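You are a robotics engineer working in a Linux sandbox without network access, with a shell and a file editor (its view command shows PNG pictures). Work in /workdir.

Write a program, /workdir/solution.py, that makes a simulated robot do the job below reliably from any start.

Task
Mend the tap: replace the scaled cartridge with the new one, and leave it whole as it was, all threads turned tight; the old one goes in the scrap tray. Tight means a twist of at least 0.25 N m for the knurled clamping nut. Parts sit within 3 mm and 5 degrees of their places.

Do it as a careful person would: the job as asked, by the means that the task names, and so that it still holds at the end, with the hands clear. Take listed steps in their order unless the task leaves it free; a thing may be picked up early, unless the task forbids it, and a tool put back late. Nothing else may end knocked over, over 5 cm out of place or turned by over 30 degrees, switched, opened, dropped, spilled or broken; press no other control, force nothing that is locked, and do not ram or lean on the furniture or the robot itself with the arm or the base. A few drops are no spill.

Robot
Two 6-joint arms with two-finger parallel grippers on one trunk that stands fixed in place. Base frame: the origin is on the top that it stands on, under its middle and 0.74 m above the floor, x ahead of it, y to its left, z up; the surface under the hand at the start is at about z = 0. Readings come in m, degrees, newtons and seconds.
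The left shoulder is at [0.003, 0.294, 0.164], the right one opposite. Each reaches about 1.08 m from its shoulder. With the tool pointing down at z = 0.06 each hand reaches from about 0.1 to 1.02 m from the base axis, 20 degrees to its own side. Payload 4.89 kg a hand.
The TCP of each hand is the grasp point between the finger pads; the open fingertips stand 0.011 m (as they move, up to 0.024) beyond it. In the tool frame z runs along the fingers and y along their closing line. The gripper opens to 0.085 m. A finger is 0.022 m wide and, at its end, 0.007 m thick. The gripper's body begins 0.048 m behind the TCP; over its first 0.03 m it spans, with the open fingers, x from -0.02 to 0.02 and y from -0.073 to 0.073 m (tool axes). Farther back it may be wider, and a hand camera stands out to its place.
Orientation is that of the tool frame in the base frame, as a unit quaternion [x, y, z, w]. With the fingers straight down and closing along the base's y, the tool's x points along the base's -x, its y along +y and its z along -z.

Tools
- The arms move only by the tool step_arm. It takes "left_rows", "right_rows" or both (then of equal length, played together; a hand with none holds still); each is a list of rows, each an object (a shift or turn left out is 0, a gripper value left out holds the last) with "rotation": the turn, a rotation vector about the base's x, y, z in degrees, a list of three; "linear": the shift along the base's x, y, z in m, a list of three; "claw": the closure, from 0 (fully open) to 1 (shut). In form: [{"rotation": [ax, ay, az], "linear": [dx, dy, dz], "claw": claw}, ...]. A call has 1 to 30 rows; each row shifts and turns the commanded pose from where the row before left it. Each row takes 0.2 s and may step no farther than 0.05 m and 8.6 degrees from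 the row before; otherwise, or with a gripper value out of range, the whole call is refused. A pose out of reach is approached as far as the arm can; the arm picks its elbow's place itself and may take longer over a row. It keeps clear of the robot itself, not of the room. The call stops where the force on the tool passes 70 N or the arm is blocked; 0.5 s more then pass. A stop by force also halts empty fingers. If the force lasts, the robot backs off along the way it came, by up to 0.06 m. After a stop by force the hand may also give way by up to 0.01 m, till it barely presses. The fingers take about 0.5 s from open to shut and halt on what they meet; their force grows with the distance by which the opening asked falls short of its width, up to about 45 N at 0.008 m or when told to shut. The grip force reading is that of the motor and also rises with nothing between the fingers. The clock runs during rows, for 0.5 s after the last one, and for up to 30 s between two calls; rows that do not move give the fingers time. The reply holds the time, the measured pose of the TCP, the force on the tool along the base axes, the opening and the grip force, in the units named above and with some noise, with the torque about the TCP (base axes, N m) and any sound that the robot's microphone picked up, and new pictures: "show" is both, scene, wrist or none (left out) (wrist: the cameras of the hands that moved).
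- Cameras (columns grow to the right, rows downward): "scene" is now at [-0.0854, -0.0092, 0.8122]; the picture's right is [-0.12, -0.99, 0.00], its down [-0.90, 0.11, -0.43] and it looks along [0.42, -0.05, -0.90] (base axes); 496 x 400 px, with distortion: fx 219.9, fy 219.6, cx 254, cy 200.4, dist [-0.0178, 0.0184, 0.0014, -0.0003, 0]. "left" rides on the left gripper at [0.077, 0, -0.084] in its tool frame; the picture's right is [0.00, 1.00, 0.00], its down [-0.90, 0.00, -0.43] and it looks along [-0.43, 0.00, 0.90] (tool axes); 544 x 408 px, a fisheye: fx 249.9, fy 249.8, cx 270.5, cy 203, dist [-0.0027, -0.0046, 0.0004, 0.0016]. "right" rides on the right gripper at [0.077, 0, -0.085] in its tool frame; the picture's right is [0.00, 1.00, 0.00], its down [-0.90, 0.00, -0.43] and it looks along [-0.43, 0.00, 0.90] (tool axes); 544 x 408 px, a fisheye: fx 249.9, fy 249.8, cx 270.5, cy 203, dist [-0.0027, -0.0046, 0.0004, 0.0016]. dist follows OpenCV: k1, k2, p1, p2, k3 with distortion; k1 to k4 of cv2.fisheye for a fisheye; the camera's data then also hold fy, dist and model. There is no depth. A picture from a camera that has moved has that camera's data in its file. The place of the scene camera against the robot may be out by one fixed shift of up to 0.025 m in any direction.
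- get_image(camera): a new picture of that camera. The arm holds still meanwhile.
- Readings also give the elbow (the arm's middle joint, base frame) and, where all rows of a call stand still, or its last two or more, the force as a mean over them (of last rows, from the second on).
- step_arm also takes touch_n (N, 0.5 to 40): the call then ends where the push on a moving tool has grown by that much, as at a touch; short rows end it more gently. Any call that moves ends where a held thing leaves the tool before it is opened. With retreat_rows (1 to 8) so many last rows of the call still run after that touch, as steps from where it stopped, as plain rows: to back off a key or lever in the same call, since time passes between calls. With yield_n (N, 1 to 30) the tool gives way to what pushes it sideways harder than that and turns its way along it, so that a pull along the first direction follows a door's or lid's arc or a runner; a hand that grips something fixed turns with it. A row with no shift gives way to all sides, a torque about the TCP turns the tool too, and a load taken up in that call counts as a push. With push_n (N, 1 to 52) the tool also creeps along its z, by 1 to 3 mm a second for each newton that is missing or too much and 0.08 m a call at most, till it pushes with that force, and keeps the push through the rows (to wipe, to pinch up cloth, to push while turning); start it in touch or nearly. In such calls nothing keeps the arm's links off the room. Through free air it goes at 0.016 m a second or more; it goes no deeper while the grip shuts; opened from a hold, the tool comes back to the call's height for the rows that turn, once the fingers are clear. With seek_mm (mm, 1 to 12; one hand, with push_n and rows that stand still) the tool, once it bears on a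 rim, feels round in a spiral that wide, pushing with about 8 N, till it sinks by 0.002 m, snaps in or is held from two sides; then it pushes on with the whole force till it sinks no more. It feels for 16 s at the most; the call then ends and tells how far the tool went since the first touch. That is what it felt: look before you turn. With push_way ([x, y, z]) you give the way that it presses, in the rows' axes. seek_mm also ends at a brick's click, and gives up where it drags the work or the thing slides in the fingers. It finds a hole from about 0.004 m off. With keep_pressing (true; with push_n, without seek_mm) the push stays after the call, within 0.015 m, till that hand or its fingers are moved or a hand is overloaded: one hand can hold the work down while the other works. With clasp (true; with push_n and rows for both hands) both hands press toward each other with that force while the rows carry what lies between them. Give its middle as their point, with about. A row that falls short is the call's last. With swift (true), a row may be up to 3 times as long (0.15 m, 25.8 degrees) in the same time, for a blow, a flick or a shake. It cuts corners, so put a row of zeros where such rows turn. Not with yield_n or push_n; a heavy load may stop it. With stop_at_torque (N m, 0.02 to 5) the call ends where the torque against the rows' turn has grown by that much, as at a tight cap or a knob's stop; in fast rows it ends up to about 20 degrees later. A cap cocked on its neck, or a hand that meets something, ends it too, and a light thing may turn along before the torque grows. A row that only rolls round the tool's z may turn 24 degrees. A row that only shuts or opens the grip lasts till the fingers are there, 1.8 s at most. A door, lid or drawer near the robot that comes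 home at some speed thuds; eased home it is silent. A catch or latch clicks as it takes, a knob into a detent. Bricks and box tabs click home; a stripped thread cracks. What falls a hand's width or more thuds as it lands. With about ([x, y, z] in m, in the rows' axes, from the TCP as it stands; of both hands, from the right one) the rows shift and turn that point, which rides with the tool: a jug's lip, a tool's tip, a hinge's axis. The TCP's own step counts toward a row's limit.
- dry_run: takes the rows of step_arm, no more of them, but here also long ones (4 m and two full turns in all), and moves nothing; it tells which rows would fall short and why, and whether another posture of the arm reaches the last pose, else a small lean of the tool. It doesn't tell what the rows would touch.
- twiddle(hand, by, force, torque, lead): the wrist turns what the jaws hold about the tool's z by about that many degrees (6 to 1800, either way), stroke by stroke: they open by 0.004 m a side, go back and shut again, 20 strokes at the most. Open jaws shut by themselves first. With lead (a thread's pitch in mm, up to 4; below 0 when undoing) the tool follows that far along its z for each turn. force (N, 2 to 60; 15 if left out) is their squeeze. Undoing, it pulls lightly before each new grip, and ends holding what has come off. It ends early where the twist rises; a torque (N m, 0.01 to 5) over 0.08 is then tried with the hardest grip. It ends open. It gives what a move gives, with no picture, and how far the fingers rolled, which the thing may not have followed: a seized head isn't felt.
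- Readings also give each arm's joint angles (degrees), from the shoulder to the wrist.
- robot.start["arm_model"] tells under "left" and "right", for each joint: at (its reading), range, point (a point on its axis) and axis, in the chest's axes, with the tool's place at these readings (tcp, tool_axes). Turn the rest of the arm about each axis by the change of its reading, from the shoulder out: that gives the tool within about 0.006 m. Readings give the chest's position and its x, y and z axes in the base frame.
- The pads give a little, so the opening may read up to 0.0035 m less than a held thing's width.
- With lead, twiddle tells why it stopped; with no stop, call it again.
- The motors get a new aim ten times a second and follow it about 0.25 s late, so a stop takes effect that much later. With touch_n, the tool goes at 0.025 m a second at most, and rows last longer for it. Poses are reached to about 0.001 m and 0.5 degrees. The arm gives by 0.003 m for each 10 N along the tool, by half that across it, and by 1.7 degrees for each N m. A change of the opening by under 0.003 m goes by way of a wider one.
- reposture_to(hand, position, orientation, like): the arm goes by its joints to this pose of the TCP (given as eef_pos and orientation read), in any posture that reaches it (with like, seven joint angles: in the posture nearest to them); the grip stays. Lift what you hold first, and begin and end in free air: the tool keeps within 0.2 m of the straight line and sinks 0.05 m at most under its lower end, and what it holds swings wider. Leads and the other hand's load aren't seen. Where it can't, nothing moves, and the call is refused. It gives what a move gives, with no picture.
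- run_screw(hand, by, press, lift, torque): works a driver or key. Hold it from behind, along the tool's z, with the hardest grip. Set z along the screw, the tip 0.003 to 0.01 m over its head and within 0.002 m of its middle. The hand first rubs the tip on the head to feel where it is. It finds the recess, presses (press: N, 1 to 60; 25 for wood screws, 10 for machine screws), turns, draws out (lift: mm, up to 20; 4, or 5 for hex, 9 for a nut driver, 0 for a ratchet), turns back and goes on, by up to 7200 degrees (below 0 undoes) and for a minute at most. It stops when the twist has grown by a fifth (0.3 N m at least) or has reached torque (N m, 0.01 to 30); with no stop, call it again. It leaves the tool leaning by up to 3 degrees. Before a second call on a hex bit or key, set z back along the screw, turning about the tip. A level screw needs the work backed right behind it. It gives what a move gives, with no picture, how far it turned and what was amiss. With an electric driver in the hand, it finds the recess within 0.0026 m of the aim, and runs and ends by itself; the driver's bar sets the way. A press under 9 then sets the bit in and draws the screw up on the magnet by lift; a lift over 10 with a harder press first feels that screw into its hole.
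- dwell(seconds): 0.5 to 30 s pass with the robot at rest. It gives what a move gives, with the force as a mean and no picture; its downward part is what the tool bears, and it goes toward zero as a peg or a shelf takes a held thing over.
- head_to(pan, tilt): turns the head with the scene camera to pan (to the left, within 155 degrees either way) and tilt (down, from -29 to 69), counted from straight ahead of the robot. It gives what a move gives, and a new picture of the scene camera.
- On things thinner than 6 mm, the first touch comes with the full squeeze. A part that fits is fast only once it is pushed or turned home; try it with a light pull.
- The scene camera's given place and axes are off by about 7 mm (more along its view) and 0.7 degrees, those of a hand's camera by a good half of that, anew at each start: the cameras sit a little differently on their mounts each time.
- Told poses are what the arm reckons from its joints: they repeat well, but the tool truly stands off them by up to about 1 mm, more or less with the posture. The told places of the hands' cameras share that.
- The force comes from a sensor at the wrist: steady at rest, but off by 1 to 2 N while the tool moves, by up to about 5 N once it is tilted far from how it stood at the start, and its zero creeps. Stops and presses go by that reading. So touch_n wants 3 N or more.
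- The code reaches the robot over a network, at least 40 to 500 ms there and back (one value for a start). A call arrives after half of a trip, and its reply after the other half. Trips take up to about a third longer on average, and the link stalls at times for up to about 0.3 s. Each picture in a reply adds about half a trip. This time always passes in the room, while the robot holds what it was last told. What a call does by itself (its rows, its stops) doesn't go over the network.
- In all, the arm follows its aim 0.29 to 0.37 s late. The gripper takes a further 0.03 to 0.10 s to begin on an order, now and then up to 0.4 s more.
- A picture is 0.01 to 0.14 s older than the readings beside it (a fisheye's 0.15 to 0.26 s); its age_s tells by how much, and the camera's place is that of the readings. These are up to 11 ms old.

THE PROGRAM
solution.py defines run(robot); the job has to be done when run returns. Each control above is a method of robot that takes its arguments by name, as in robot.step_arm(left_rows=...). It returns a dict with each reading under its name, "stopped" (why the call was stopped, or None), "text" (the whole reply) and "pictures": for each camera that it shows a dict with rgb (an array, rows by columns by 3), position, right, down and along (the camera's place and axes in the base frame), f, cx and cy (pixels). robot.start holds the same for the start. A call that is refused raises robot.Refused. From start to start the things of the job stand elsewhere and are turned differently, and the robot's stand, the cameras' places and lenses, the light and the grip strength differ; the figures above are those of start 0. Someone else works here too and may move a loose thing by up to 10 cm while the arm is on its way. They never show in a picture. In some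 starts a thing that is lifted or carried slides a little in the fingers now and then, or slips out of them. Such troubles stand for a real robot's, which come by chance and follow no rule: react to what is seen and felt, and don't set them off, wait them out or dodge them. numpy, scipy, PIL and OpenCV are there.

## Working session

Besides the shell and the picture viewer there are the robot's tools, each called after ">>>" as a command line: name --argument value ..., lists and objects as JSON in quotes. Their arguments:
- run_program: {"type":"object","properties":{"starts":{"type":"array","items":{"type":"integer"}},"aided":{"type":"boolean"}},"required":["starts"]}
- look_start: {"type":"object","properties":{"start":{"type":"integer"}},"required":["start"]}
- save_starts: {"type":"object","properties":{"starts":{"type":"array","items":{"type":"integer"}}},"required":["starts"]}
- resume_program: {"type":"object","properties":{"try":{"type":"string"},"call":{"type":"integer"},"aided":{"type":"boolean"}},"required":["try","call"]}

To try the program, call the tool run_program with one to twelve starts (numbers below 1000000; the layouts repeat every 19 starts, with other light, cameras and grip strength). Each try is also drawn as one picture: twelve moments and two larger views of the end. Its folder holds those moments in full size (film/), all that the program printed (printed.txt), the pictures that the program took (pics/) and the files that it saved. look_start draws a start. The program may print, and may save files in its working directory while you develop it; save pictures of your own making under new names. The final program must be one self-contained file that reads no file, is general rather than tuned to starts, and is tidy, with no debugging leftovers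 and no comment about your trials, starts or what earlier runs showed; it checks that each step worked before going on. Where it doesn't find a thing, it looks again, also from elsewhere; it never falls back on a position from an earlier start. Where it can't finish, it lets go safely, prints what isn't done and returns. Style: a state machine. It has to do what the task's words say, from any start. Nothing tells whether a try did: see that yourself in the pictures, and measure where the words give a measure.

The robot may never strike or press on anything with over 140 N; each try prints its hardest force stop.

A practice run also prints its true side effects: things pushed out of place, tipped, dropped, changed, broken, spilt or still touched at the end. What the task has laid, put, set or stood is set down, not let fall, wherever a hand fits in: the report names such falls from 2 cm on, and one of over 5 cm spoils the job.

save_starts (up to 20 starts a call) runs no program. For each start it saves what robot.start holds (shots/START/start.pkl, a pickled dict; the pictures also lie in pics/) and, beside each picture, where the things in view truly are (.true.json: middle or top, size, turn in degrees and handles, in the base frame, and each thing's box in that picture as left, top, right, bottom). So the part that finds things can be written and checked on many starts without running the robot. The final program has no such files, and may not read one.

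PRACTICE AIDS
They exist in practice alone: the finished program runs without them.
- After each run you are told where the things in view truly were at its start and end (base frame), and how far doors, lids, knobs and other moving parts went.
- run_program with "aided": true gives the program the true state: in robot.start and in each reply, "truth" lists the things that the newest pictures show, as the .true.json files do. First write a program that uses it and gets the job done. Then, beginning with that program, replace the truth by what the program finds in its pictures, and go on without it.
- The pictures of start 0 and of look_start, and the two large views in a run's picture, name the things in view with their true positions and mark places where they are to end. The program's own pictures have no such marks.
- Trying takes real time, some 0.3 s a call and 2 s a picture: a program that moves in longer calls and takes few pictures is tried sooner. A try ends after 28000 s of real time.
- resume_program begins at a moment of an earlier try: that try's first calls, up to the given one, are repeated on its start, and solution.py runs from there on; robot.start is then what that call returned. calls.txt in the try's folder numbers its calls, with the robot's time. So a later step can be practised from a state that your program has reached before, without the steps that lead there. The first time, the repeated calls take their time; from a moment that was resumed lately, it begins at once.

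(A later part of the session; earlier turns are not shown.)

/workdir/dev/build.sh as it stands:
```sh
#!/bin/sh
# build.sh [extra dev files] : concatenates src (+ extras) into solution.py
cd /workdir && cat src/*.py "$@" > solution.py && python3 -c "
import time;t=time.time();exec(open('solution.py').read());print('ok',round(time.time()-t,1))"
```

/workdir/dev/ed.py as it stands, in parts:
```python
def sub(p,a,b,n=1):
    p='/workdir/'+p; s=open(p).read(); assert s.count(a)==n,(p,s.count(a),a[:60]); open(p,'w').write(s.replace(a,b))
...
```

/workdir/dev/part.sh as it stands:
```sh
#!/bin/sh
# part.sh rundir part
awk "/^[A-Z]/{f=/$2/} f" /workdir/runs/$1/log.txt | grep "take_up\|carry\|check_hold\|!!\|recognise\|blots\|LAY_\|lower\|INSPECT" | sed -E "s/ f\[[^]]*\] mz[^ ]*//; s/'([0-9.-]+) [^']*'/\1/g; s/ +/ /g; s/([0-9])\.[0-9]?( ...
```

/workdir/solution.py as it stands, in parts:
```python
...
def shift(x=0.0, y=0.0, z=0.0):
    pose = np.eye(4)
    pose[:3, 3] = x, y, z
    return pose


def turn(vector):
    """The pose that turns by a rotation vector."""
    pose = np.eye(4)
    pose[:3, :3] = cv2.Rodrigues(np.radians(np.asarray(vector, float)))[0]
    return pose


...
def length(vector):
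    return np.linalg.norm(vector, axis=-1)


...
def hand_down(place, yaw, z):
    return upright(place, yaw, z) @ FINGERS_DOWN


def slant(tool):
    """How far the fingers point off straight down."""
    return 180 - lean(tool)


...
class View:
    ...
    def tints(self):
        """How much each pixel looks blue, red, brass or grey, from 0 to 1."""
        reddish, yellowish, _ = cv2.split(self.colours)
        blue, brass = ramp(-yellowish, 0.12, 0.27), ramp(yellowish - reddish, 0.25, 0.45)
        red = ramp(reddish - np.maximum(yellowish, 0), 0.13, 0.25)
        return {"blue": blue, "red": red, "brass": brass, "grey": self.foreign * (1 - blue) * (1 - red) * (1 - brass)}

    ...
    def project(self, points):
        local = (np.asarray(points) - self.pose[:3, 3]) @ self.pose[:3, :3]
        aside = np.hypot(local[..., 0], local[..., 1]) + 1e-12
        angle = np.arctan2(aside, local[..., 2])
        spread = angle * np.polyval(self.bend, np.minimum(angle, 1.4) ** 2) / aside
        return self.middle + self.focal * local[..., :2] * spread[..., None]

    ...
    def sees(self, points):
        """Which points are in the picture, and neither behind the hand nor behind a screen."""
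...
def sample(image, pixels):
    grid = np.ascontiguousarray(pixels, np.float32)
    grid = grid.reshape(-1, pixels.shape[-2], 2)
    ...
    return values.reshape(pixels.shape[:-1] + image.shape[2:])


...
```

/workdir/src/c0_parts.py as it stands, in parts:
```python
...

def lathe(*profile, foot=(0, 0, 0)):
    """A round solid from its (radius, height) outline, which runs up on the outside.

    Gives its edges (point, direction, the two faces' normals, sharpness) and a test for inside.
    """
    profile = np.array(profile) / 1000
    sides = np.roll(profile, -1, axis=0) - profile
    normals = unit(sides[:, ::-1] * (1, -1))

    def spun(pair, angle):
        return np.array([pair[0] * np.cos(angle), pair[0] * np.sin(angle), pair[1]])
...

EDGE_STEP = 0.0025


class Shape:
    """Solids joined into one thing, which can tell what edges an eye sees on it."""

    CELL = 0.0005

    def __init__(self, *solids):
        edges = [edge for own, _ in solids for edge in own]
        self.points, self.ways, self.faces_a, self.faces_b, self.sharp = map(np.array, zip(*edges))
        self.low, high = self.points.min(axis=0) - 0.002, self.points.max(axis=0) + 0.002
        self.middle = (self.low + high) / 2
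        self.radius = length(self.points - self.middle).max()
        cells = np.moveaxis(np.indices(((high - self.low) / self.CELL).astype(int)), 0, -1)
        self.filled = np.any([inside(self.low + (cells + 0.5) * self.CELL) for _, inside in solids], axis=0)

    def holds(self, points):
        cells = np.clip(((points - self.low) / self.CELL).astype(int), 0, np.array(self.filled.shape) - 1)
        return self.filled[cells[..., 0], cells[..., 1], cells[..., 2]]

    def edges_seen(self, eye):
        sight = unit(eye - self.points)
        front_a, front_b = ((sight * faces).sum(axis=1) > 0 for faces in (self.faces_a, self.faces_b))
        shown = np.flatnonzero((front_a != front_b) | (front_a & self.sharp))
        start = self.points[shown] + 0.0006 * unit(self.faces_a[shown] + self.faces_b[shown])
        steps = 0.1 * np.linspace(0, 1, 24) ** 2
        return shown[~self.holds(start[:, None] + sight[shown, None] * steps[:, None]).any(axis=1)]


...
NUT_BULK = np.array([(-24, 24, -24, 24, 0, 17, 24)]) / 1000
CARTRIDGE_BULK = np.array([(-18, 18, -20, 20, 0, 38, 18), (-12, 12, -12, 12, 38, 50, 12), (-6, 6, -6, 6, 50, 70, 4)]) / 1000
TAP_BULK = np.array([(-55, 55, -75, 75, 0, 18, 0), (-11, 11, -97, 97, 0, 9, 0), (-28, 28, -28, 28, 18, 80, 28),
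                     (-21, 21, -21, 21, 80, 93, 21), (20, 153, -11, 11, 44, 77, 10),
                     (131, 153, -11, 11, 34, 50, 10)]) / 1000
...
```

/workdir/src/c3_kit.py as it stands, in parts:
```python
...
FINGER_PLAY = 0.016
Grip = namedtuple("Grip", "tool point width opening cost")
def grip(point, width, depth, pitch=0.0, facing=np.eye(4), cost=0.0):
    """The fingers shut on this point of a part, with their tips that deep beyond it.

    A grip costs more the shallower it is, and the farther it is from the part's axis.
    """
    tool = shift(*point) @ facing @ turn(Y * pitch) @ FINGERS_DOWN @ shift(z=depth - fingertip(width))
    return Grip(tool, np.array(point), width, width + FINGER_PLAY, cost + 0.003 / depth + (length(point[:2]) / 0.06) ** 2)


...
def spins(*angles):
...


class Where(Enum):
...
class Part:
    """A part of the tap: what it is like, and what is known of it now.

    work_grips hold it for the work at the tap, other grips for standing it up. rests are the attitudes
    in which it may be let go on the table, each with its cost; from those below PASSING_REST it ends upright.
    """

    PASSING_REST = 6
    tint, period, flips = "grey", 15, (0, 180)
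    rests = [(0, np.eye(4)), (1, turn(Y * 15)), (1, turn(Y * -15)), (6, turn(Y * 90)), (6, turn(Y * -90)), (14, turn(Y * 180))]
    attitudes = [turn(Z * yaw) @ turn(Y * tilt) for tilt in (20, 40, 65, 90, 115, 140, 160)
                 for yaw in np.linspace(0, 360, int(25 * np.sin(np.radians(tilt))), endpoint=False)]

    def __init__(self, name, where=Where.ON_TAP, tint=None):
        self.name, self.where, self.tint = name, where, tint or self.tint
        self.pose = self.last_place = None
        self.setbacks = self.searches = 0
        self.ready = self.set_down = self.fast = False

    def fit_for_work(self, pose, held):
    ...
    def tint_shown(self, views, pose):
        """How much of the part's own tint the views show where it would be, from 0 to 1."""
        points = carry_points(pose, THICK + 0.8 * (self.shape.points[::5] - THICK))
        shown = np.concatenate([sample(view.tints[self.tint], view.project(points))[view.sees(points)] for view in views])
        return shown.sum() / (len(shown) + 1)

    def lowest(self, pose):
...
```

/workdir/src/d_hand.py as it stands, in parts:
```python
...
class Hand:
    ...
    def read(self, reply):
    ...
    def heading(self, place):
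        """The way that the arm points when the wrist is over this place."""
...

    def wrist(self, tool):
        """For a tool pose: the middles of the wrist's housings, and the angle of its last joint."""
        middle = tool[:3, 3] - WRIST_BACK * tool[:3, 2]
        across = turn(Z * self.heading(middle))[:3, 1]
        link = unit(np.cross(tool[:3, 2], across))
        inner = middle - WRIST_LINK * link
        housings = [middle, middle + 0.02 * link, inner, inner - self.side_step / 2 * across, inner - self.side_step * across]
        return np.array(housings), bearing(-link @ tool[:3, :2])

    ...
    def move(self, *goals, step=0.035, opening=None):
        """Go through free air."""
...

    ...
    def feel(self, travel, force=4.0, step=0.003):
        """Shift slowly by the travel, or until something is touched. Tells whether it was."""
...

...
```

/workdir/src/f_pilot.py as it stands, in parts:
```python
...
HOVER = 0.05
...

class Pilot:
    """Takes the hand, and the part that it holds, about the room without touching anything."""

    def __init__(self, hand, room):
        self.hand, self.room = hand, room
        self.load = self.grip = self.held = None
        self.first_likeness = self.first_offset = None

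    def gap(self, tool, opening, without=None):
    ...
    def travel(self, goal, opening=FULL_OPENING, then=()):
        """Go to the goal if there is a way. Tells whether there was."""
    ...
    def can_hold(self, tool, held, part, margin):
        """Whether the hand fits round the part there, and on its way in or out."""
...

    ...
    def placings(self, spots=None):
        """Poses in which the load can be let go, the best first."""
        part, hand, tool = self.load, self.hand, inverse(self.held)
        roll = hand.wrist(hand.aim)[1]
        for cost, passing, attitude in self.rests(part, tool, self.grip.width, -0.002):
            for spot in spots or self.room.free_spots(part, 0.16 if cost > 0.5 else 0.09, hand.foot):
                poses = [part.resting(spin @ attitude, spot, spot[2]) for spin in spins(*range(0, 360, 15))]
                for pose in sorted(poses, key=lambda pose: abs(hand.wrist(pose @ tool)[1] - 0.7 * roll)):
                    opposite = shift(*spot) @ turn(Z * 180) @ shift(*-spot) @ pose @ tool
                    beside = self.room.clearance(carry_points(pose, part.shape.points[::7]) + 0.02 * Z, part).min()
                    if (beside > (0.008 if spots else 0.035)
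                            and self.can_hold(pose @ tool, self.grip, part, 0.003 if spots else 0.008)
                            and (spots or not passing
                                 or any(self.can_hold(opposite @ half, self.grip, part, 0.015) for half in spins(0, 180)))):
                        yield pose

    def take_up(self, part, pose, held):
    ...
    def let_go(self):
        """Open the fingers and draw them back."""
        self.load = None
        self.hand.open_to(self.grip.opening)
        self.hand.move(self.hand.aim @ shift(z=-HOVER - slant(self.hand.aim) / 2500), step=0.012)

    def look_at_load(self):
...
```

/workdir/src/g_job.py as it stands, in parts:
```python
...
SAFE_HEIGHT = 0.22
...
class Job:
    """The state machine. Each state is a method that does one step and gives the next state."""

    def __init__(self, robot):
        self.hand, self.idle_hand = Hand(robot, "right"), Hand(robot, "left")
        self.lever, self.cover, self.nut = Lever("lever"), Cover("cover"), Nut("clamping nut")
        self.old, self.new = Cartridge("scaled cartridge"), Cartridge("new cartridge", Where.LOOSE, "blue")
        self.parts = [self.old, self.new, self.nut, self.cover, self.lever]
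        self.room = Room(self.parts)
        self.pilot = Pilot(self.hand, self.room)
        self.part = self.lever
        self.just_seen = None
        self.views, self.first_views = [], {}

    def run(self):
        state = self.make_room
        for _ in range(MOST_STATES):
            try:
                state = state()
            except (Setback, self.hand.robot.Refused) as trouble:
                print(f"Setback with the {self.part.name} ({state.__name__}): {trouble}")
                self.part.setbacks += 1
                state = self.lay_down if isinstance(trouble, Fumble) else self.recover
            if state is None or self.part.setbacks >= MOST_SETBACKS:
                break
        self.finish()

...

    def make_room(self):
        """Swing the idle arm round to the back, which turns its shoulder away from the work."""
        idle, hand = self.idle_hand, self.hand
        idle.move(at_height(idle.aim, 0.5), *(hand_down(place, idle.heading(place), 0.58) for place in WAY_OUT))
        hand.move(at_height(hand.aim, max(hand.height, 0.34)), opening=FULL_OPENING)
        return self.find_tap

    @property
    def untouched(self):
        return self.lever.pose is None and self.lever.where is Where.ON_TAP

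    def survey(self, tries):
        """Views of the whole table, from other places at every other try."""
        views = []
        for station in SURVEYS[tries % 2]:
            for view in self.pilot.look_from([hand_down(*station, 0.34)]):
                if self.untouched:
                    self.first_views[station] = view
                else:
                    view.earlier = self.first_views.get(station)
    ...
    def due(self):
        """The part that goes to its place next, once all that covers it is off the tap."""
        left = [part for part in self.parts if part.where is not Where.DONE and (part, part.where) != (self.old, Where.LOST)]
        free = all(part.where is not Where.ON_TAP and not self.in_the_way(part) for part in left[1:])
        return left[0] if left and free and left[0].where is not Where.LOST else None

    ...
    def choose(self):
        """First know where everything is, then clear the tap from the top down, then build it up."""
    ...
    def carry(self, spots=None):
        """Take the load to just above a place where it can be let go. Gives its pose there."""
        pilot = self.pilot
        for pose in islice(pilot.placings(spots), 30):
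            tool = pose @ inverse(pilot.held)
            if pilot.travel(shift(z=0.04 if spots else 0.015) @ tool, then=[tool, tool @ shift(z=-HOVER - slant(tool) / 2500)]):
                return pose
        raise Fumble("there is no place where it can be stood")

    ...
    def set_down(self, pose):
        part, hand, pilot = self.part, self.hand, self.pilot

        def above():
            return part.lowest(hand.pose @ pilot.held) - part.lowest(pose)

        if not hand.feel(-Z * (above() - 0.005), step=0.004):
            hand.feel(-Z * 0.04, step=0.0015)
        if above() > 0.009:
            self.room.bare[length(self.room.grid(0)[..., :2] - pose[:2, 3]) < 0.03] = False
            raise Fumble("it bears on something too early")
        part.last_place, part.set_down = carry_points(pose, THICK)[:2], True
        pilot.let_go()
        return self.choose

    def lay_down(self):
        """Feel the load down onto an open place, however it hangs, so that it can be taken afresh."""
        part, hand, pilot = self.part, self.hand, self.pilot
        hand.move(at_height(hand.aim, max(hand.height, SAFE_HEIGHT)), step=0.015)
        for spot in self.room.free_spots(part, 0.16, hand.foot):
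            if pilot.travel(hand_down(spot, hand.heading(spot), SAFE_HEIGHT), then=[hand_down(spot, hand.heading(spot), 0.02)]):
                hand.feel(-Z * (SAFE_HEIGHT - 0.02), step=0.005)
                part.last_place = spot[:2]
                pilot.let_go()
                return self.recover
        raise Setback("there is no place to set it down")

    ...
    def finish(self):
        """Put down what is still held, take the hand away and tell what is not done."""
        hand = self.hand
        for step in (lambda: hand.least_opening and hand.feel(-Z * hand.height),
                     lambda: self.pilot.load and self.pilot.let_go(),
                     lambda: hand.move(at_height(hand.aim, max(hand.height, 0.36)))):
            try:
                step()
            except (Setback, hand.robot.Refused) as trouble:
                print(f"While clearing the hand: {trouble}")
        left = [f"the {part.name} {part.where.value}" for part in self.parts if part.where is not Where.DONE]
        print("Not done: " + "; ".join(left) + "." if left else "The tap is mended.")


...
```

```bash
cd /workdir && cat dev/ed.py && python3 - <<'EOF'
exec(open('dev/ed.py').read())
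sub('src/d_hand.py','''    @property
    def place(self):
        return self.pose[:2, 3]

''','')
sub('src/d_hand.py','''        housings = [middle, middle + 0.02 * link, inner, inner - self.side_step / 2 * across, inner - self.side_step * across]
''','''        housings = [middle, middle + 0.02 * link] + [inner - share * self.side_step * across for share in (0, 0.5, 1)]
''')
sub('src/c0_parts.py','''CARTRIDGE_BULK = np.array([(-18, 18, -20, 20, 0, 38, 18), (-12, 12, -12, 12, 38, 50, 12), (-6, 6, -6, 6, 50, 70, 4)]) / 1000
''','''CARTRIDGE_BULK = np.array([(-18, 18, -20, 20, 0, 38, 18), (-12, 12, -12, 12, 38, 50, 12),
                           (-6, 6, -6, 6, 50, 70, 4)]) / 1000
''')
sub('src/c0_parts.py','''EDGE_STEP = 0.0025


class Shape''','''class Shape''')
sub('src/c0_parts.py','''(in mm)

def lathe''','''(in mm)

EDGE_STEP = 0.0025


def lathe''')
sub('src/c3_kit.py','''    return Grip(tool, np.array(point), width, width + FINGER_PLAY, cost + 0.003 / depth + (length(point[:2]) / 0.06) ** 2)
''','''    cost += 0.003 / depth + (length(point[:2]) / 0.06) ** 2
    return Grip(tool, np.array(point), width, width + FINGER_PLAY, cost)
''')
sub('src/c3_kit.py','''    rests = [(0, np.eye(4)), (1, turn(Y * 15)), (1, turn(Y * -15)), (6, turn(Y * 90)), (6, turn(Y * -90)), (14, turn(Y * 180))]
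''','''    rests = [(0, np.eye(4)), (1, turn(Y * 15)), (1, turn(Y * -15)),
             (6, turn(Y * 90)), (6, turn(Y * -90)), (14, turn(Y * 180))]
''')
sub('src/c3_kit.py','''        shown = np.concatenate([sample(view.tints[self.tint], view.project(points))[view.sees(points)] for view in views])
''','''        shown = np.concatenate([sample(view.tints[self.tint], view.project(points))[view.sees(points)]
                                for view in views])
''')
sub('src/f_pilot.py','''                    if (beside > (0.008 if spots else 0.035)
                            and self.can_hold(pose @ tool, self.grip, part, 0.003 if spots else 0.008)
                            and (spots or not passing
                                 or any(self.can_hold(opposite @ half, self.grip, part, 0.015) for half in spins(0, 180)))):
                        yield pose
''','''                    next_holds = (self.can_hold(opposite @ half, self.grip, part, 0.015) for half in spins(0, 180))
                    if (beside > (0.008 if spots else 0.035)
                            and self.can_hold(pose @ tool, self.grip, part, 0.003 if spots else 0.008)
                            and (spots or not passing or any(next_holds))):
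                        yield pose
''')
sub('src/f_pilot.py','''        self.hand.move(self.hand.aim @ shift(z=-HOVER - slant(self.hand.aim) / 2500), step=0.012)
''','''        self.hand.move(drawn_back(self.hand.aim), step=0.012)
''')
sub('src/f_pilot.py','''class Pilot:''','''def drawn_back(tool):
    """Where the hand is clear of what it has let go; a slanting hand has farther to go."""
    return tool @ shift(z=-HOVER - slant(tool) / 2500)


class Pilot:''')
sub('src/g_job.py','''then=[tool, tool @ shift(z=-HOVER - slant(tool) / 2500)]):''','''then=[tool, drawn_back(tool)]):''')
sub('src/g_job.py','''        left = [part for part in self.parts if part.where is not Where.DONE and (part, part.where) != (self.old, Where.LOST)]
''','''        left = [part for part in self.parts
                if part.where is not Where.DONE and (part, part.where) != (self.old, Where.LOST)]
''')
sub('src/g_job.py','''            if pilot.travel(hand_down(spot, hand.heading(spot), SAFE_HEIGHT), then=[hand_down(spot, hand.heading(spot), 0.02)]):
                hand.feel(-Z * (SAFE_HEIGHT - 0.02), step=0.005)
''','''            high, low = (hand_down(spot, hand.heading(spot), z) for z in (SAFE_HEIGHT, 0.015))
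            if pilot.travel(high, then=[low]):
                hand.feel(low[:3, 3] - high[:3, 3], step=0.005)
''')
sub('src/g_job.py','''hand.feel(-Z * 0.04, step=0.0015)''','''hand.feel(-Z * 0.025, step=0.0015)''')
sub('src/g_job.py','''    """The state machine. Each state is a method that does one step and gives the next state."""
''','''    """The state machine. Each state is a method that does one step, checks it and gives the next state.

    make_room -> find_tap -> find_tray -> choose, which names the part that the next states work on:
      find -> choose
      pick -> (unscrew) -> lift -> set_aside or scrap -> choose
      pick -> lift -> fit -> press_home, or screw_on -> tighten -> inspect -> choose
      look_over -> the end
    A step that fails leads to recover, by way of lay_down after a fumble, and on to choose.
    """
''')
sub('src/g_job.py','''        self.views, self.first_views = [], {}
''','''        self.views, self.first_views = [], {}
        self.troubles = (Setback, robot.Refused, ValueError, IndexError, cv2.error)
''')
sub('src/g_job.py','''            except (Setback, self.hand.robot.Refused) as trouble:''','''            except self.troubles as trouble:''')
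sub('src/g_job.py','''            except (Setback, hand.robot.Refused) as trouble:''','''            except self.troubles as trouble:''')
EOF
grep -n '\.place\b' src/*.py; awk 'length>120{print FILENAME": "FNR}' src/*.py; dev/build.sh; python3 -m pyflakes solution.py 2>&1 | head
```

```text
def sub(p,a,b,n=1):
    p='/workdir/'+p; s=open(p).read(); assert s.count(a)==n,(p,s.count(a),a[:60]); open(p,'w').write(s.replace(a,b))
def span(p,a,b,new):
    p='/workdir/'+p; s=open(p).read(); i=s.index(a); j=s.index(b,i) if b else len(s); open(p,'w').write(s[:i]+new+s[j:])
ok 1.3
python3.13: No module named pyflakes
```

```bash
cd /workdir && dev/build.sh dev/trace.py && df -h /workdir | tail -1 && ls
```

```text
ok 1.2
/dev/vda        252G  7.7G   74G  10% /
all_scene.png
dev
pics
runs
shots
solution.py
src
start0
v1.png
v2.png
```

>>> run_program --starts '[2000,2001,2002,2003,2004,2005,2006,2007,2008,2009,2010,2011]'

```text
start 2000: the program ran to its end; ended at 637 s after 433 calls; force stops 0; side effects: none; picture: runs/025_start2000/film.png
truly, at the start (base frame, m): new cartridge middle [0.343, 0.006, 0.035], turned -42.0 degrees; chrome tap cover middle [0.235, -0.1, 0.094], turned -90.0 degrees; spare tap lever middle [0.272, -0.1, 0.13], turned -90.0 degrees; scrap tray top [0.226, 0.182, 0.004], turned -66.0 degrees; tap leaflet middle [0.548, 0.152, 0.133], turned -89.0 degrees
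truly, at the end (base frame, m): new cartridge middle [0.235, -0.1, 0.093], turned 90.0 degrees; chrome tap cover middle [0.235, -0.1, 0.094], turned 74.0 degrees; spare tap lever middle [0.272, -0.1, 0.13], turned -90.0 degrees; scaled cartridge middle [0.225, 0.175, 0.039], turned -30.0 degrees; scrap tray top [0.226, 0.182, 0.004], turned -66.0 degrees; scrap tray middle [0.226, 0.182, 0.014], turned -66.0 degrees; tap leaflet middle [0.548, 0.152, 0.133], turned -89.0 degrees
The new cartridge is in its place.
The clamping nut is in its place.
The cover is in its place.
The lever is in its place.
The tap is mended.

start 2001: the program ran to its end; ended at 962 s after 545 calls; force stops 0; side effects: none; picture: runs/025_start2001/film.png
truly, at the start (base frame, m): new cartridge middle [0.138, 0.028, 0.035], turned -73.0 degrees; chrome tap cover middle [0.285, -0.1, 0.094], turned -90.0 degrees; spare tap lever middle [0.322, -0.1, 0.13], turned -90.0 degrees; scrap tray top [0.232, 0.233, 0.004], turned -94.0 degrees; tap leaflet middle [0.583, 0.032, 0.133], turned -87.0 degrees
truly, at the end (base frame, m): new cartridge middle [0.285, -0.1, 0.093], turned 91.0 degrees; chrome tap cover middle [0.285, -0.1, 0.094], turned 75.0 degrees; spare tap lever middle [0.062, -0.046, 0.02], turned -13.0 degrees; scaled cartridge middle [0.236, 0.229, 0.039], turned -30.0 degrees; scrap tray top [0.232, 0.233, 0.004], turned -94.0 degrees
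The new cartridge is in its place.
The clamping nut is in its place.
The cover is in its place.
Setback with the lever (pick): the hand cannot get at it
Setback with the lever (pick): the hand cannot get at it
Setback with the lever (pick): the hand cannot get at it
Setback with the lever (pick): the hand cannot get at it
Setback with the lever (pick): the hand cannot get at it
Setback with the lever (pick): the hand cannot get at it
Setback with the lever (pick): the hand cannot get at it
Setback with the lever (pick): the hand cannot get at it
Setback with the lever (pick): the hand cannot get at it
Setback with the lever (pick): the hand cannot get at it
Not done: the lever is not in its place.

start 2002: the program ran to its end; ended at 633 s after 487 calls; force stops 0; side effects: none; picture: runs/025_start2002/film.png
truly, at the start (base frame, m): new cartridge middle [0.25, 0.028, 0.035], turned 131.0 degrees; chrome tap cover middle [0.285, -0.1, 0.094], turned -90.0 degrees; spare tap lever middle [0.322, -0.1, 0.13], turned -90.0 degrees; scrap tray top [0.381, 0.221, 0.004], turned -86.0 degrees; tap leaflet middle [0.626, 0.247, 0.133], turned -108.0 degrees; scrap tray middle [0.381, 0.221, 0.014], turned -86.0 degrees
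truly, at the end (base frame, m): new cartridge middle [0.285, -0.1, 0.093], turned -90.0 degrees; chrome tap cover middle [0.285, -0.1, 0.094], turned -86.0 degrees; spare tap lever middle [0.322, -0.1, 0.13], turned -90.0 degrees; scaled cartridge middle [0.381, 0.215, 0.039], turned -30.0 degrees; scrap tray top [0.381, 0.221, 0.004], turned -86.0 degrees; scrap tray middle [0.381, 0.221, 0.014], turned -86.0 degrees; tap leaflet middle [0.626, 0.247, 0.133], turned -108.0 degrees
The new cartridge is in its place.
The clamping nut is in its place.
Setback with the cover (press_home): it does not snap on
The cover is in its place.
The lever is in its place.
The tap is mended.

start 2003: the program ran to its end; ended at 615 s after 434 calls; force stops 0; side effects: none; picture: runs/025_start2003/film.png
truly, at the start (base frame, m): new cartridge middle [0.172, -0.057, 0.035], turned -116.0 degrees; chrome tap cover middle [0.285, -0.1, 0.094], turned -90.0 degrees; spare tap lever middle [0.322, -0.1, 0.13], turned -90.0 degrees; scrap tray top [0.233, 0.115, 0.004], turned -27.0 degrees; tap leaflet middle [0.591, 0.166, 0.133], turned -83.0 degrees
truly, at the end (base frame, m): new cartridge middle [0.285, -0.1, 0.093], turned -89.0 degrees; chrome tap cover middle [0.285, -0.1, 0.094], turned -12.0 degrees; spare tap lever middle [0.322, -0.1, 0.13], turned -90.0 degrees; scaled cartridge middle [0.235, 0.11, 0.039], turned -30.0 degrees; scrap tray top [0.233, 0.115, 0.004], turned -27.0 degrees; scrap tray middle [0.233, 0.115, 0.014], turned -27.0 degrees
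The new cartridge is in its place.
The clamping nut is in its place.
The cover is in its place.
The lever is in its place.
The tap is mended.

start 2004: the program ran to its end; ended at 588 s after 436 calls; force stops 0; side effects: none; picture: runs/025_start2004/film.png
truly, at the start (base frame, m): new cartridge middle [0.209, 0.061, 0.035], turned 177.0 degrees; chrome tap cover middle [0.285, -0.1, 0.094], turned -90.0 degrees; spare tap lever middle [0.322, -0.1, 0.13], turned -90.0 degrees; scrap tray top [0.369, 0.223, 0.004], turned -96.0 degrees; tap leaflet middle [0.591, 0.129, 0.133], turned -90.0 degrees; scrap tray middle [0.369, 0.223, 0.014], turned -96.0 degrees
truly, at the end (base frame, m): new cartridge middle [0.284, -0.1, 0.093], turned -90.0 degrees; chrome tap cover middle [0.285, -0.1, 0.094], turned 71.0 degrees; spare tap lever middle [0.322, -0.1, 0.13], turned -90.0 degrees; scaled cartridge middle [0.371, 0.22, 0.039], turned -30.0 degrees; scrap tray top [0.369, 0.223, 0.004], turned -96.0 degrees; scrap tray middle [0.369, 0.223, 0.014], turned -96.0 degrees; tap leaflet middle [0.591, 0.129, 0.133], turned -90.0 degrees
The new cartridge is in its place.
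The clamping nut is in its place.
The cover is in its place.
The lever is in its place.
The tap is mended.

start 2005: the program ran to its end; ended at 758 s after 466 calls; force stops 0; side effects: none; picture: runs/025_start2005/film.png
truly, at the start (base frame, m): new cartridge middle [0.398, 0.037, 0.035], turned -80.0 degrees; chrome tap cover middle [0.285, -0.1, 0.094], turned -90.0 degrees; spare tap lever middle [0.322, -0.1, 0.13], turned -90.0 degrees; scrap tray top [0.304, 0.174, 0.004], turned -80.0 degrees; tap leaflet middle [0.644, 0.09, 0.133], turned -100.0 degrees; scrap tray middle [0.304, 0.174, 0.014], turned -80.0 degrees
truly, at the end (base frame, m): new cartridge middle [0.285, -0.1, 0.093], turned 90.0 degrees; chrome tap cover middle [0.285, -0.1, 0.094], turned 66.0 degrees; spare tap lever middle [0.322, -0.1, 0.13], turned -90.0 degrees; scaled cartridge middle [0.304, 0.17, 0.039], turned -30.0 degrees; scrap tray top [0.304, 0.174, 0.004], turned -80.0 degrees; scrap tray middle [0.304, 0.174, 0.014], turned -80.0 degrees
The new cartridge is in its place.
The clamping nut is in its place.
The cover is in its place.
Setback with the lever (pick): it is no longer where it was seen
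The lever is in its place.
The tap is mended.

start 2006: the program ran to its end; ended at 738 s after 444 calls; force stops 0; side effects: none; picture: runs/025_start2006/film.png
truly, at the start (base frame, m): new cartridge middle [0.132, -0.138, 0.035], turned 141.0 degrees; chrome tap cover middle [0.235, -0.05, 0.094], turned -90.0 degrees; spare tap lever middle [0.272, -0.05, 0.13], turned -90.0 degrees; scrap tray top [0.336, 0.143, 0.004], turned -128.0 degrees; tap leaflet middle [0.563, 0.07, 0.133], turned -82.0 degrees; scrap tray middle [0.336, 0.143, 0.014], turned -128.0 degrees
truly, at the end (base frame, m): new cartridge middle [0.235, -0.05, 0.093], turned -89.0 degrees; chrome tap cover middle [0.235, -0.05, 0.094], turned -7.0 degrees; spare tap lever middle [0.272, -0.05, 0.13], turned -90.0 degrees; scaled cartridge middle [0.336, 0.14, 0.039], turned -45.0 degrees; scrap tray top [0.336, 0.143, 0.004], turned -128.0 degrees; scrap tray middle [0.336, 0.143, 0.014], turned -128.0 degrees; tap leaflet middle [0.563, 0.07, 0.133], turned -82.0 degrees
The new cartridge is in its place.
The clamping nut is in its place.
The cover is in its place.
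The lever is in its place.
The tap is mended.

start 2007: the program ran to its end; ended at 642 s after 467 calls; force stops 0; side effects: none; picture: runs/025_start2007/film.png
truly, at the start (base frame, m): new cartridge middle [0.11, 0.095, 0.035], turned 78.0 degrees; chrome tap cover middle [0.285, -0.05, 0.094], turned -90.0 degrees; spare tap lever middle [0.322, -0.05, 0.13], turned -90.0 degrees; scrap tray top [0.289, 0.192, 0.004], turned -116.0 degrees; tap leaflet middle [0.654, 0.12, 0.133], turned -99.0 degrees; scrap tray middle [0.289, 0.192, 0.014], turned -116.0 degrees
truly, at the end (base frame, m): new cartridge middle [0.285, -0.05, 0.093], turned -90.0 degrees; chrome tap cover middle [0.285, -0.05, 0.094], turned 85.0 degrees; spare tap lever middle [0.322, -0.05, 0.13], turned -90.0 degrees; scaled cartridge middle [0.291, 0.185, 0.039], turned -30.0 degrees; scrap tray top [0.289, 0.192, 0.004], turned -116.0 degrees; scrap tray middle [0.289, 0.192, 0.014], turned -116.0 degrees
The new cartridge is in its place.
The clamping nut is in its place.
The cover is in its place.
The lever is in its place.
The tap is mended.

start 2008: the program ran to its end; ended at 649 s after 435 calls; force stops 0; side effects: none; picture: runs/025_start2008/film.png
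truly, at the start (base frame, m): new cartridge middle [0.381, 0.078, 0.035], turned 141.0 degrees; chrome tap cover middle [0.285, -0.1, 0.094], turned -90.0 degrees; spare tap lever middle [0.322, -0.1, 0.13], turned -90.0 degrees; scrap tray top [0.185, 0.088, 0.004], turned -116.0 degrees; tap leaflet middle [0.658, 0.017, 0.133], turned -86.0 degrees
truly, at the end (base frame, m): new cartridge middle [0.285, -0.1, 0.093], turned -90.0 degrees; chrome tap cover middle [0.285, -0.1, 0.094], turned 73.0 degrees; spare tap lever middle [0.322, -0.1, 0.13], turned -90.0 degrees; scaled cartridge middle [0.185, 0.086, 0.039], turned -30.0 degrees; scrap tray top [0.185, 0.088, 0.004], turned -116.0 degrees; scrap tray middle [0.185, 0.088, 0.014], turned -116.0 degrees
The new cartridge is in its place.
The clamping nut is in its place.
The cover is in its place.
The lever is in its place.
The tap is mended.

start 2009: the program ran to its end; ended at 554 s after 426 calls; force stops 0; side effects: none; picture: runs/025_start2009/film.png
truly, at the start (base frame, m): new cartridge middle [0.141, 0.145, 0.035], turned 167.0 degrees; chrome tap cover middle [0.285, 0.0, 0.094], turned -90.0 degrees; spare tap lever middle [0.322, 0.0, 0.13], turned -90.0 degrees; scrap tray top [0.316, 0.183, 0.004], turned -93.0 degrees; tap leaflet middle [0.588, 0.289, 0.133], turned -81.0 degrees
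truly, at the end (base frame, m): chrome tap cover middle [0.285, 0.0, 0.094], turned 5.0 degrees; spare tap lever middle [0.322, 0.0, 0.13], turned -90.0 degrees; scaled cartridge middle [0.317, 0.18, 0.039], turned -46.0 degrees; scrap tray top [0.316, 0.183, 0.004], turned -93.0 degrees; scrap tray middle [0.316, 0.183, 0.014], turned -93.0 degrees; tap leaflet middle [0.588, 0.289, 0.133], turned -81.0 degrees
The new cartridge is in its place.
The clamping nut is in its place.
The cover is in its place.
The lever is in its place.
The tap is mended.

start 2010: the program ran to its end; ended at 552 s after 437 calls; force stops 0; side effects: none; picture: runs/025_start2010/film.png
truly, at the start (base frame, m): new cartridge middle [0.166, -0.019, 0.035], turned -126.0 degrees; chrome tap cover middle [0.285, -0.1, 0.094], turned -90.0 degrees; spare tap lever middle [0.322, -0.1, 0.13], turned -90.0 degrees; scrap tray top [0.381, 0.086, 0.004], turned 140.0 degrees; tap leaflet middle [0.638, 0.144, 0.133], turned -102.0 degrees; scrap tray middle [0.381, 0.086, 0.014], turned 140.0 degrees
truly, at the end (base frame, m): new cartridge middle [0.285, -0.1, 0.093], turned -90.0 degrees; chrome tap cover middle [0.285, -0.1, 0.094], turned 26.0 degrees; spare tap lever middle [0.322, -0.1, 0.13], turned -90.0 degrees; scaled cartridge middle [0.381, 0.081, 0.039], turned -45.0 degrees; scrap tray top [0.381, 0.086, 0.004], turned 140.0 degrees; scrap tray middle [0.381, 0.086, 0.014], turned 140.0 degrees; tap leaflet middle [0.638, 0.144, 0.133], turned -102.0 degrees
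The new cartridge is in its place.
The clamping nut is in its place.
The cover is in its place.
The lever is in its place.
The tap is mended.

start 2011: the program ran to its end; ended at 526 s after 435 calls; force stops 0; side effects: none; picture: runs/025_start2011/film.png
truly, at the start (base frame, m): new cartridge middle [0.161, 0.095, 0.035], turned 140.0 degrees; chrome tap cover middle [0.235, -0.05, 0.094], turned -90.0 degrees; spare tap lever middle [0.272, -0.05, 0.13], turned -90.0 degrees; scrap tray top [0.214, 0.278, 0.004], turned -55.0 degrees; tap leaflet middle [0.603, 0.153, 0.133], turned -79.0 degrees
truly, at the end (base frame, m): new cartridge middle [0.235, -0.05, 0.093], turned -90.0 degrees; chrome tap cover middle [0.235, -0.05, 0.094], turned 1.0 degrees; spare tap lever middle [0.272, -0.05, 0.13], turned -90.0 degrees; scaled cartridge middle [0.215, 0.271, 0.039], turned -60.0 degrees; scrap tray top [0.214, 0.278, 0.004], turned -55.0 degrees; scrap tray middle [0.214, 0.278, 0.014], turned -55.0 degrees
The new cartridge is in its place.
The clamping nut is in its place.
The cover is in its place.
The lever is in its place.
The tap is mended.
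```

```bash
cd /workdir && dev/part.sh runs/025_start2001 lever 220 | head -70; ls runs/025_start2001 | head -200 | tr '\n' ' '
```

```text
001_find_tap_lever.pkl 002_find_tap_lever.pkl 003_find_tap_lever.pkl 004_find_tap_lever.pkl 005_find_tap_lever.pkl 006_find_tap_lever.pkl 007_find_tap_lever.pkl 008_find_tap_lever.pkl 009_find_tap_lever.pkl 010_find_tap_lever.pkl 011_find_tap_lever.pkl 012_find_tap_lever.pkl 013_find_new.pkl 014_find_new.pkl 015_find_new.pkl 016_pick_lever.pkl 017_pick_lever.pkl 018_set_aside_lever.pkl 019_find_lever.pkl 020_find_lever.pkl 021_find_lever.pkl 022_pick_cover.pkl 023_pick_cover.pkl 024_set_aside_cover.pkl 025_find_cover.pkl 026_find_cover.pkl 027_find_cover.pkl 028_pick_clamping.pkl 029_pick_clamping.pkl 030_set_aside_clamping.pkl 031_find_clamping.pkl 032_find_clamping.pkl 033_find_clamping.pkl 034_pick_scaled.pkl 035_pick_scaled.pkl 036_scrap_scaled.pkl 037_scrap_scaled.pkl 038_find_scaled.pkl 039_find_scaled.pkl 040_find_scaled.pkl 041_find_new.pkl 042_find_new.pkl 043_find_new.pkl 044_pick_new.pkl 045_pick_new.pkl 046_fit_new.pkl 047_inspect_new.pkl 048_inspect_new.pkl 049_inspect_new.pkl 050_find_clamping.pkl 051_find_clamping.pkl 052_find_clamping.pkl 053_pick_clamping.pkl 054_pick_clamping.pkl 055_fit_clamping.pkl 056_inspect_clamping.pkl 057_inspect_clamping.pkl 058_inspect_clamping.pkl 059_find_cover.pkl 060_find_cover.pkl 061_find_cover.pkl 062_pick_cover.pkl 063_pick_cover.pkl 064_fit_cover.pkl 065_inspect_cover.pkl 066_inspect_cover.pkl 067_inspect_cover.pkl 068_find_lever.pkl 069_find_lever.pkl 070_find_lever.pkl 071_find_lever.pkl 072_find_lever.pkl 073_find_lever.pkl 074_find_lever.pkl 075_find_lever.pkl 076_find_lever.pkl 077_find_lever.pkl 078_find_lever.pkl 079_find_lever.pkl 080_find_lever.pkl 081_find_lever.pkl 082_find_lever.pkl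 083_find_lever.pkl 084_find_lever.pkl 085_find_lever.pkl 086_find_lever.pkl 087_find_lever.pkl 088_find_lever.pkl 089_find_lever.pkl 090_find_lever.pkl 091_find_lever.pkl 092_find_lever.pkl 093_find_lever.pkl 094_find_lever.pkl 095_find_lever.pkl 096_find_lever.pkl 097_find_lever.pkl 098_find_lever.pkl 099_find_lever.pkl 100_find_lever.pkl 101_find_lever.pkl 102_find_lever.pkl 103_find_lever.pkl calls.txt film film.png log.txt pics printed.txt room.pk solution.py awk: fatal: cannot open file `/workdir/runs/runs/025_start2001/log.txt' for reading: No such file or directory
```

View /workdir/runs/025_start2001/film.png

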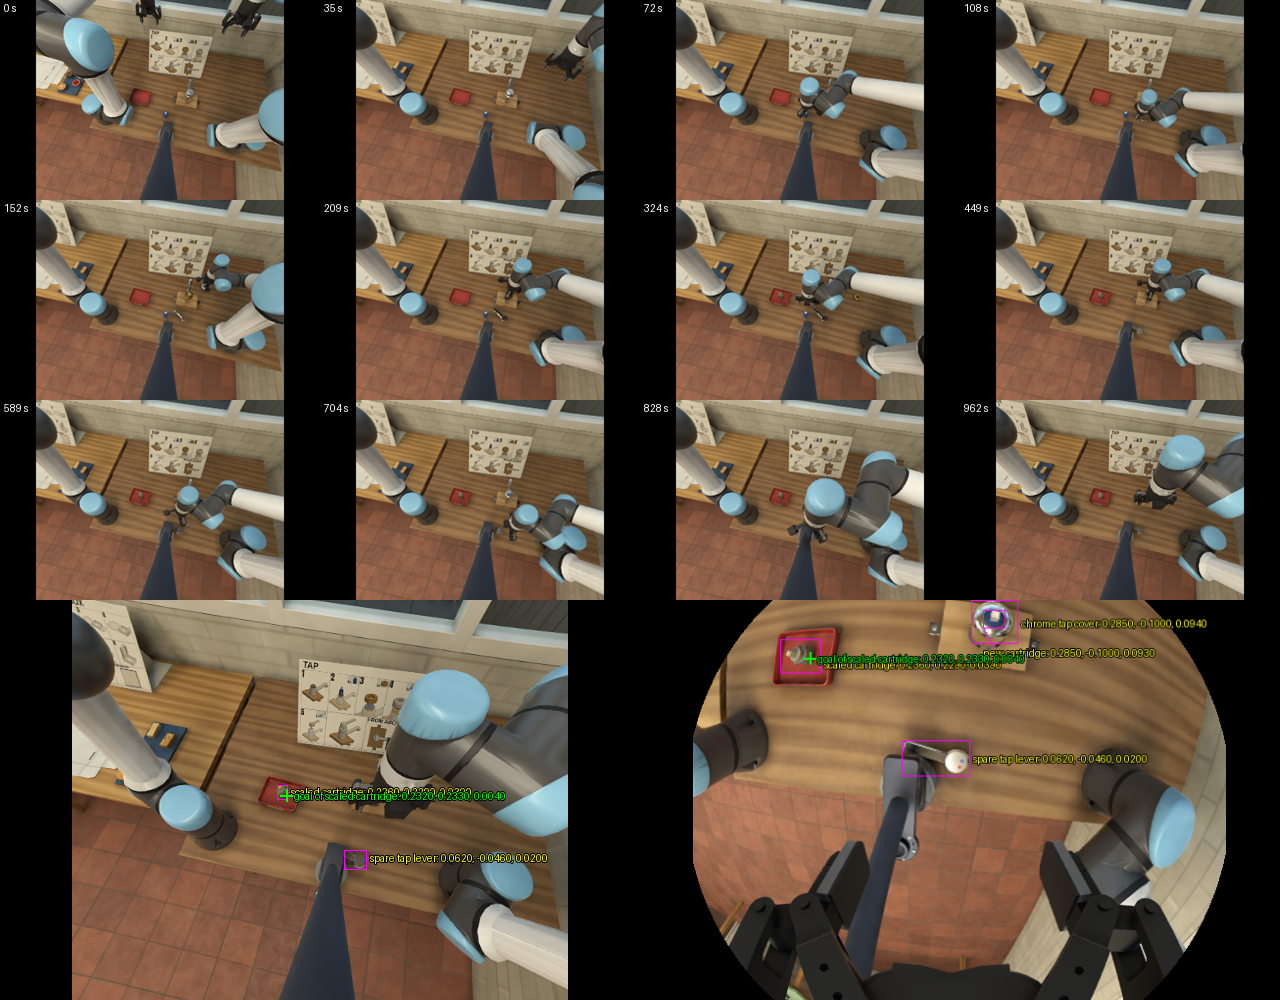

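```bash
cd /workdir && cat dev/part.sh; dev/part.sh 025_start2001 lever 200 | head -50; cat dev/common.py dev/fake.py; cat dev/t22.py
```

```text
#!/bin/sh
# part.sh rundir part
awk "/^[A-Z]/{f=/$2/} f" /workdir/runs/$1/log.txt | grep "take_up\|carry\|check_hold\|!!\|recognise\|blots\|LAY_\|lower\|INSPECT" | sed -E "s/ f\[[^]]*\] mz[^ ]*//; s/'([0-9.-]+) [^']*'/\1/g; s/ +/ /g; s/([0-9])\.[0-9]?([] ])/\1\2/g" | cut -c1-${3:-130}
 blots [(290, -104), (250, 395), (240, 165), (400, 550), (525, 350)]
 blots [(140, 25), (525, 500), (420, 500), (275, 500), (560, 500)]
 take_up [37 0 29] pt[37 0 28] w20+16 rel0
 carry [ 140 -100 0] y60 l0 t102 p[158 -68 45] r7 s0 w19 
 check_hold True pic18 [37 0 29] [0.47, 0.47] None
 blots [(145, -94), (40, -44), (45, 25), (-39, -119), (-39, -179)]
 recognise pics[19, 20, 21] [ 140 -100 0 ] y61 l0 [0.47, 0.45] true None
 blots [(50, -64), (230, 150), (40, 30), (-39, -114), (75, -324)]
 recognise pics[71, 72, 73] [ 53 -80 0 ] y77 l0 [0.39, 0.39] true None
 !! Setback('the hand cannot get at it') t608 p[118 -53 195] r130 s0 w85 
 blots [(55, -74), (60, -39), (10, 50), (135, -454), (35, -339)]
 recognise pics[74, 75, 76] [ 53 -80 0 ] y77 l0 [0.39, 0.41] true None
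 !! Setback('the hand cannot get at it') t644 p[-25 -64 325] r-94 s0 w85 
 blots [(55, -69), (60, -44), (25, 40), (30, -344), (90, -349)]
 recognise pics[77, 78, 79] [ 53 -80 0 ] y75 l0 [0.32, 0.32] true None
 !! Setback('the hand cannot get at it') t668 p[ 96 -107 114] r89 s0 w85 
 blots [(55, -74), (55, -39), (465, 225), (125, -379), (460, 50)]
 recognise pics[80, 81, 82] [ 53 -81 0 ] y77 l0 [0.38, 0.38] true None
 !! Setback('the hand cannot get at it') t712 p[ 3 -16 325] r-131 s0 w85 
 blots [(55, -74), (60, -34), (10, 50), (40, -334), (135, -459)]
 recognise pics[83, 84, 85] [ 53 -80 0 ] y77 l0 [0.38, 0.40] true None
 !! Setback('the hand cannot get at it') t755 p[120 -60 195] r139 s0 w85 
 blots [(55, -49), (25, 40), (30, -344), (90, -349), (465, 50)]
 recognise pics[89, 90, 91] [ 54 -80 0 ] y77 l0 [0.34, 0.34] true None
 !! Setback('the hand cannot get at it') t791 p[115 -85 195] r93 s0 w85 
 blots [(55, -74), (55, -39), (465, 225), (90, -339), (85, 345)]
 recognise pics[92, 93, 94] [ 53 -80 0 ] y78 l0 [0.39, 0.39] true None
 !! Setback('the hand cannot get at it') t829 p[ 4 -17 326] r-131 s0 w85 
 blots [(55, -74), (60, -34), (10, 50), (40, -334), (135, -459)]
 recognise pics[95, 96, 97] [ 53 -80 0 ] y77 l0 [0.39, 0.42] true None
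 !! Setback('the hand cannot get at it') t871 p[120 -59 195] r139 s0 w85 
 blots [(55, -69), (25, 40), (30, -344), (125, -384), (465, 50)]
 recognise pics[98, 99, 100] [ 53 -81 0 ] y78 l0 [0.34, 0.34] true None
 !! Setback('the hand cannot get at it') t891 p[ 56 -1 324] r-164 s0 w85 
 blots [(55, -74), (55, -39), (465, 225), (130, -389), (165, 200)]
 recognise pics[101, 102, 103] [ 53 -81 0 ] y78 l0 [0.39, 0.39] true None
 !! Setback('the hand cannot get at it') t932 p[103 -74 114] r128 s0 w85 
import pickle,glob,os,time,sys
for _f in sorted(glob.glob('/workdir/src/*.py')): exec(compile(open(_f).read(),_f,'exec'))
from PIL import Image
np.set_printoptions(suppress=True, precision=3, linewidth=200)
def load(f,err=np.eye(4)):
    p=pickle.load(open(f,'rb')); v=View(p,err,p['tool'],p['w']); v.truth=p.get('truth'); v.name=f; return v
def thing(t,name):
    for o in t or []:
        if name in o['name'] and 'centre' in o: return o
def montage(ims,cols,out):
    ims=list(ims)
    while len(ims)%cols: ims.append(ims[0]*0)
    Image.fromarray(np.clip(np.vstack([np.hstack(ims[i:i+cols]) for i in range(0,len(ims),cols)]),0,255).astype(np.uint8)).save(out)
def overlay(v,shape,pose,size=130,sc=3,col=(0,255,0)):
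    c=v.project(carry_points(pose,shape.middle)); o=np.round(c-size/2)
    M=np.array([[sc,0,-o[0]*sc],[0,sc,-o[1]*sc]],float)
    im=np.clip(cv2.warpAffine(v.rgb,M,(int(size*sc),int(size*sc)),flags=cv2.INTER_CUBIC),0,255).astype(np.uint8)
    _,px,n=outline(v,shape,pose)
    for p in (px-o)*sc:
        x,y=np.round(p).astype(int)
        if 0<=x<len(im) and 0<=y<len(im): im[y:y+2,x:x+2]=col
    return im
def truepose(v,name):
    o=thing(v.truth,name); c=np.array(o['centre'][:2]); yaw=o['yaw']+90
    if name=='lever': c=c-0.037*np.array([np.cos(np.radians(yaw)),np.sin(np.radians(yaw))])
    return upright(c,yaw,o['foot_top_z'][0])
def one(d,pat): return sorted(glob.glob(f'{d}/*{pat}.pkl'))[0]
def pic(d,n):
    f=glob.glob(f'/workdir/runs/{d}/{n:03d}_*.pkl')[0]; return load(f,pickle.load(open(f,'rb'))['mount'])
def kit(): return dict(scaled=Cartridge('scaled'),new=Cartridge('new',Where.LOOSE,'blue'),nut=Nut('nut'),cover=Cover('cover'),lever=Lever('lever'))
def crop(v,p,size=150,sc=2):
    c=v.project(np.asarray(p,float)); o=np.round(c-size/2); M=np.array([[sc,0,-o[0]*sc],[0,sc,-o[1]*sc]],float)
    return cv2.warpAffine(v.rgb,M,(int(size*sc),int(size*sc)),flags=cv2.INTER_CUBIC)
def nums(d,pat): return [int(os.path.basename(f)[:3]) for f in sorted(glob.glob(f'/workdir/runs/{d}/[0-9]*{pat}.pkl'))]
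NAMES=dict(scaled='scaled cartridge',new='new cartridge',nut='clamping nut',cover='cover',lever='lever')
def scene(d,ns):
    K=kit(); R=Room(list(K.values())); R.open_table,R.bare,R.tap,R.tray,M=pickle.load(open(f'/workdir/runs/{d}/room.pk','rb'))
    p=pickle.load(open(glob.glob(f'/workdir/runs/{d}/{ns[0]:03d}_*.pkl')[0],'rb')); R.tray=p['tray']
    for k in K: K[k].pose=p['parts'][NAMES[k]]
    return K,R,[pic(d,n) for n in ns]
from common import *
class FakeRobot:
    class Refused(Exception): pass
    def __init__(s): s.start=pickle.load(open('/workdir/shots/100/start.pkl','rb'))
Hand.can_follow=lambda s,poses: all(s.may_reach(p) for p in poses[-3:])
def world(d):
    J=Job(FakeRobot()); R=J.room
    R.open_table,R.bare,R.tap,R.tray,J.hand.mount_error=pickle.load(open(d+'/room.pk','rb'))
    g=R.grid(0); R.far_edge,R.right_edge=g[R.open_table>0.02,0].max(),g[R.open_table>0.02,1].min()
    return J
from fake import *
seed=int(sys.argv[1]); rng=np.random.default_rng(seed); ds=sorted(glob.glob('/workdir/runs/022_*')); out=[]
for i in range(int(sys.argv[2])):
    d=ds[rng.integers(len(ds))]; J=world(d); R=J.room; P=J.pilot
    order=[J.lever,J.cover,J.nut,J.old,J.new]; k=rng.integers(5); part=order[k]
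    for q in order[k+1:4]: q.pose=J.seat(q)
    att={0:[np.eye(4),np.eye(4),turn(Y*-6)@turn(X*180),turn(X*90)],1:[np.eye(4),turn(Y*180)],2:[np.eye(4),turn(Y*180)]}.get(k,[np.eye(4),turn(Y*90),turn(Y*90)])
    a=rng.integers(len(att)); A=turn(Z*rng.uniform(0,360))@att[a]
    def free(p): return R.clearance(carry_points(part.resting(A,p),part.shape.points[::5]),part).min()>0.0005
    while True:
        goal=R.tray[:2,3] if part is J.old else R.tap[:2,3]+0.18*turn(Z*rng.uniform(0,360))[:2,0]
        p=R.tap[:2,3]+rng.uniform(0,1)*(goal-R.tap[:2,3])+rng.normal(0,.03,2)
        if free(p): break
    w=turn(Z*rng.uniform(0,360))[:2,0]*0.002
    for _ in range(rng.integers(80)):
        if not free(p+w): break
        p=p+w
    part.pose=part.resting(A,p); part.where=Where.LOOSE; t=time.time()
    J.hand.aim=hand_down((.3,-.1),0,.25); J.hand.pose=J.hand.aim.copy()
    res='nohold'; info=''
    for pose,held,*esc in islice(P.holds(part),40):
        tool=pose@held.tool; res='noroute'
        if P.route(tool@shift(z=-HOVER),max(0.05,held.opening),[tool]):
            J.hand.pose=tool; J.hand.opening=held.width; P.take_up(part,pose,held); res='ok'
            J.hand.aim=tool; tool=shift(*P.way_out())@shift(z=.003)@tool; way=Z*0.025
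            info=f'w{held.width*1000:.0f} s{slant(tool):.0f} gap{P.gap(tool,held.opening,part)*1000:.0f}'
            J.hand.aim=shift(*way)@tool; keep=part.pose; part.pose=None; res='noplace'
            for q in islice(P.placings(R.tray_spots() if part is J.old else None),30):
                c=P.route(shift(z=.04 if part is J.old else .015)@q@inverse(P.held),held.width,[])
                if c:
                    res='ok'; info+=f' lean{lean(q):.0f}'
                    ps=J.hand.line(tool,J.hand.aim,.005,10)+J.hand.line(J.hand.aim,c[0],.005,10)
                    if min(P.way_gap(x,held.width) for x in ps)<min(-0.002,P.way_gap(tool,held.width)-.001): res='lifthit'
                    break
            part.pose=keep
            break
    out.append((d,k,part.pose,res))
    if res!='ok': print(d[-8:],part.name,a,(p*1000).round(),'rel tap',((p-R.tap[:2,3])*1000).round(),'open',round(float(R.read_map(R.open_table,p[None])[0])*1000),'tray',round(float(distance_to(TRAY_BULK,R.tray,np.append(p,.01)))*1000),res,info,f'{time.time()-t:.0f}s',flush=True)
from collections import Counter; print(Counter(o[3] for o in out)); pickle.dump(out,open(f'syn{seed}.pkl','wb'))
```

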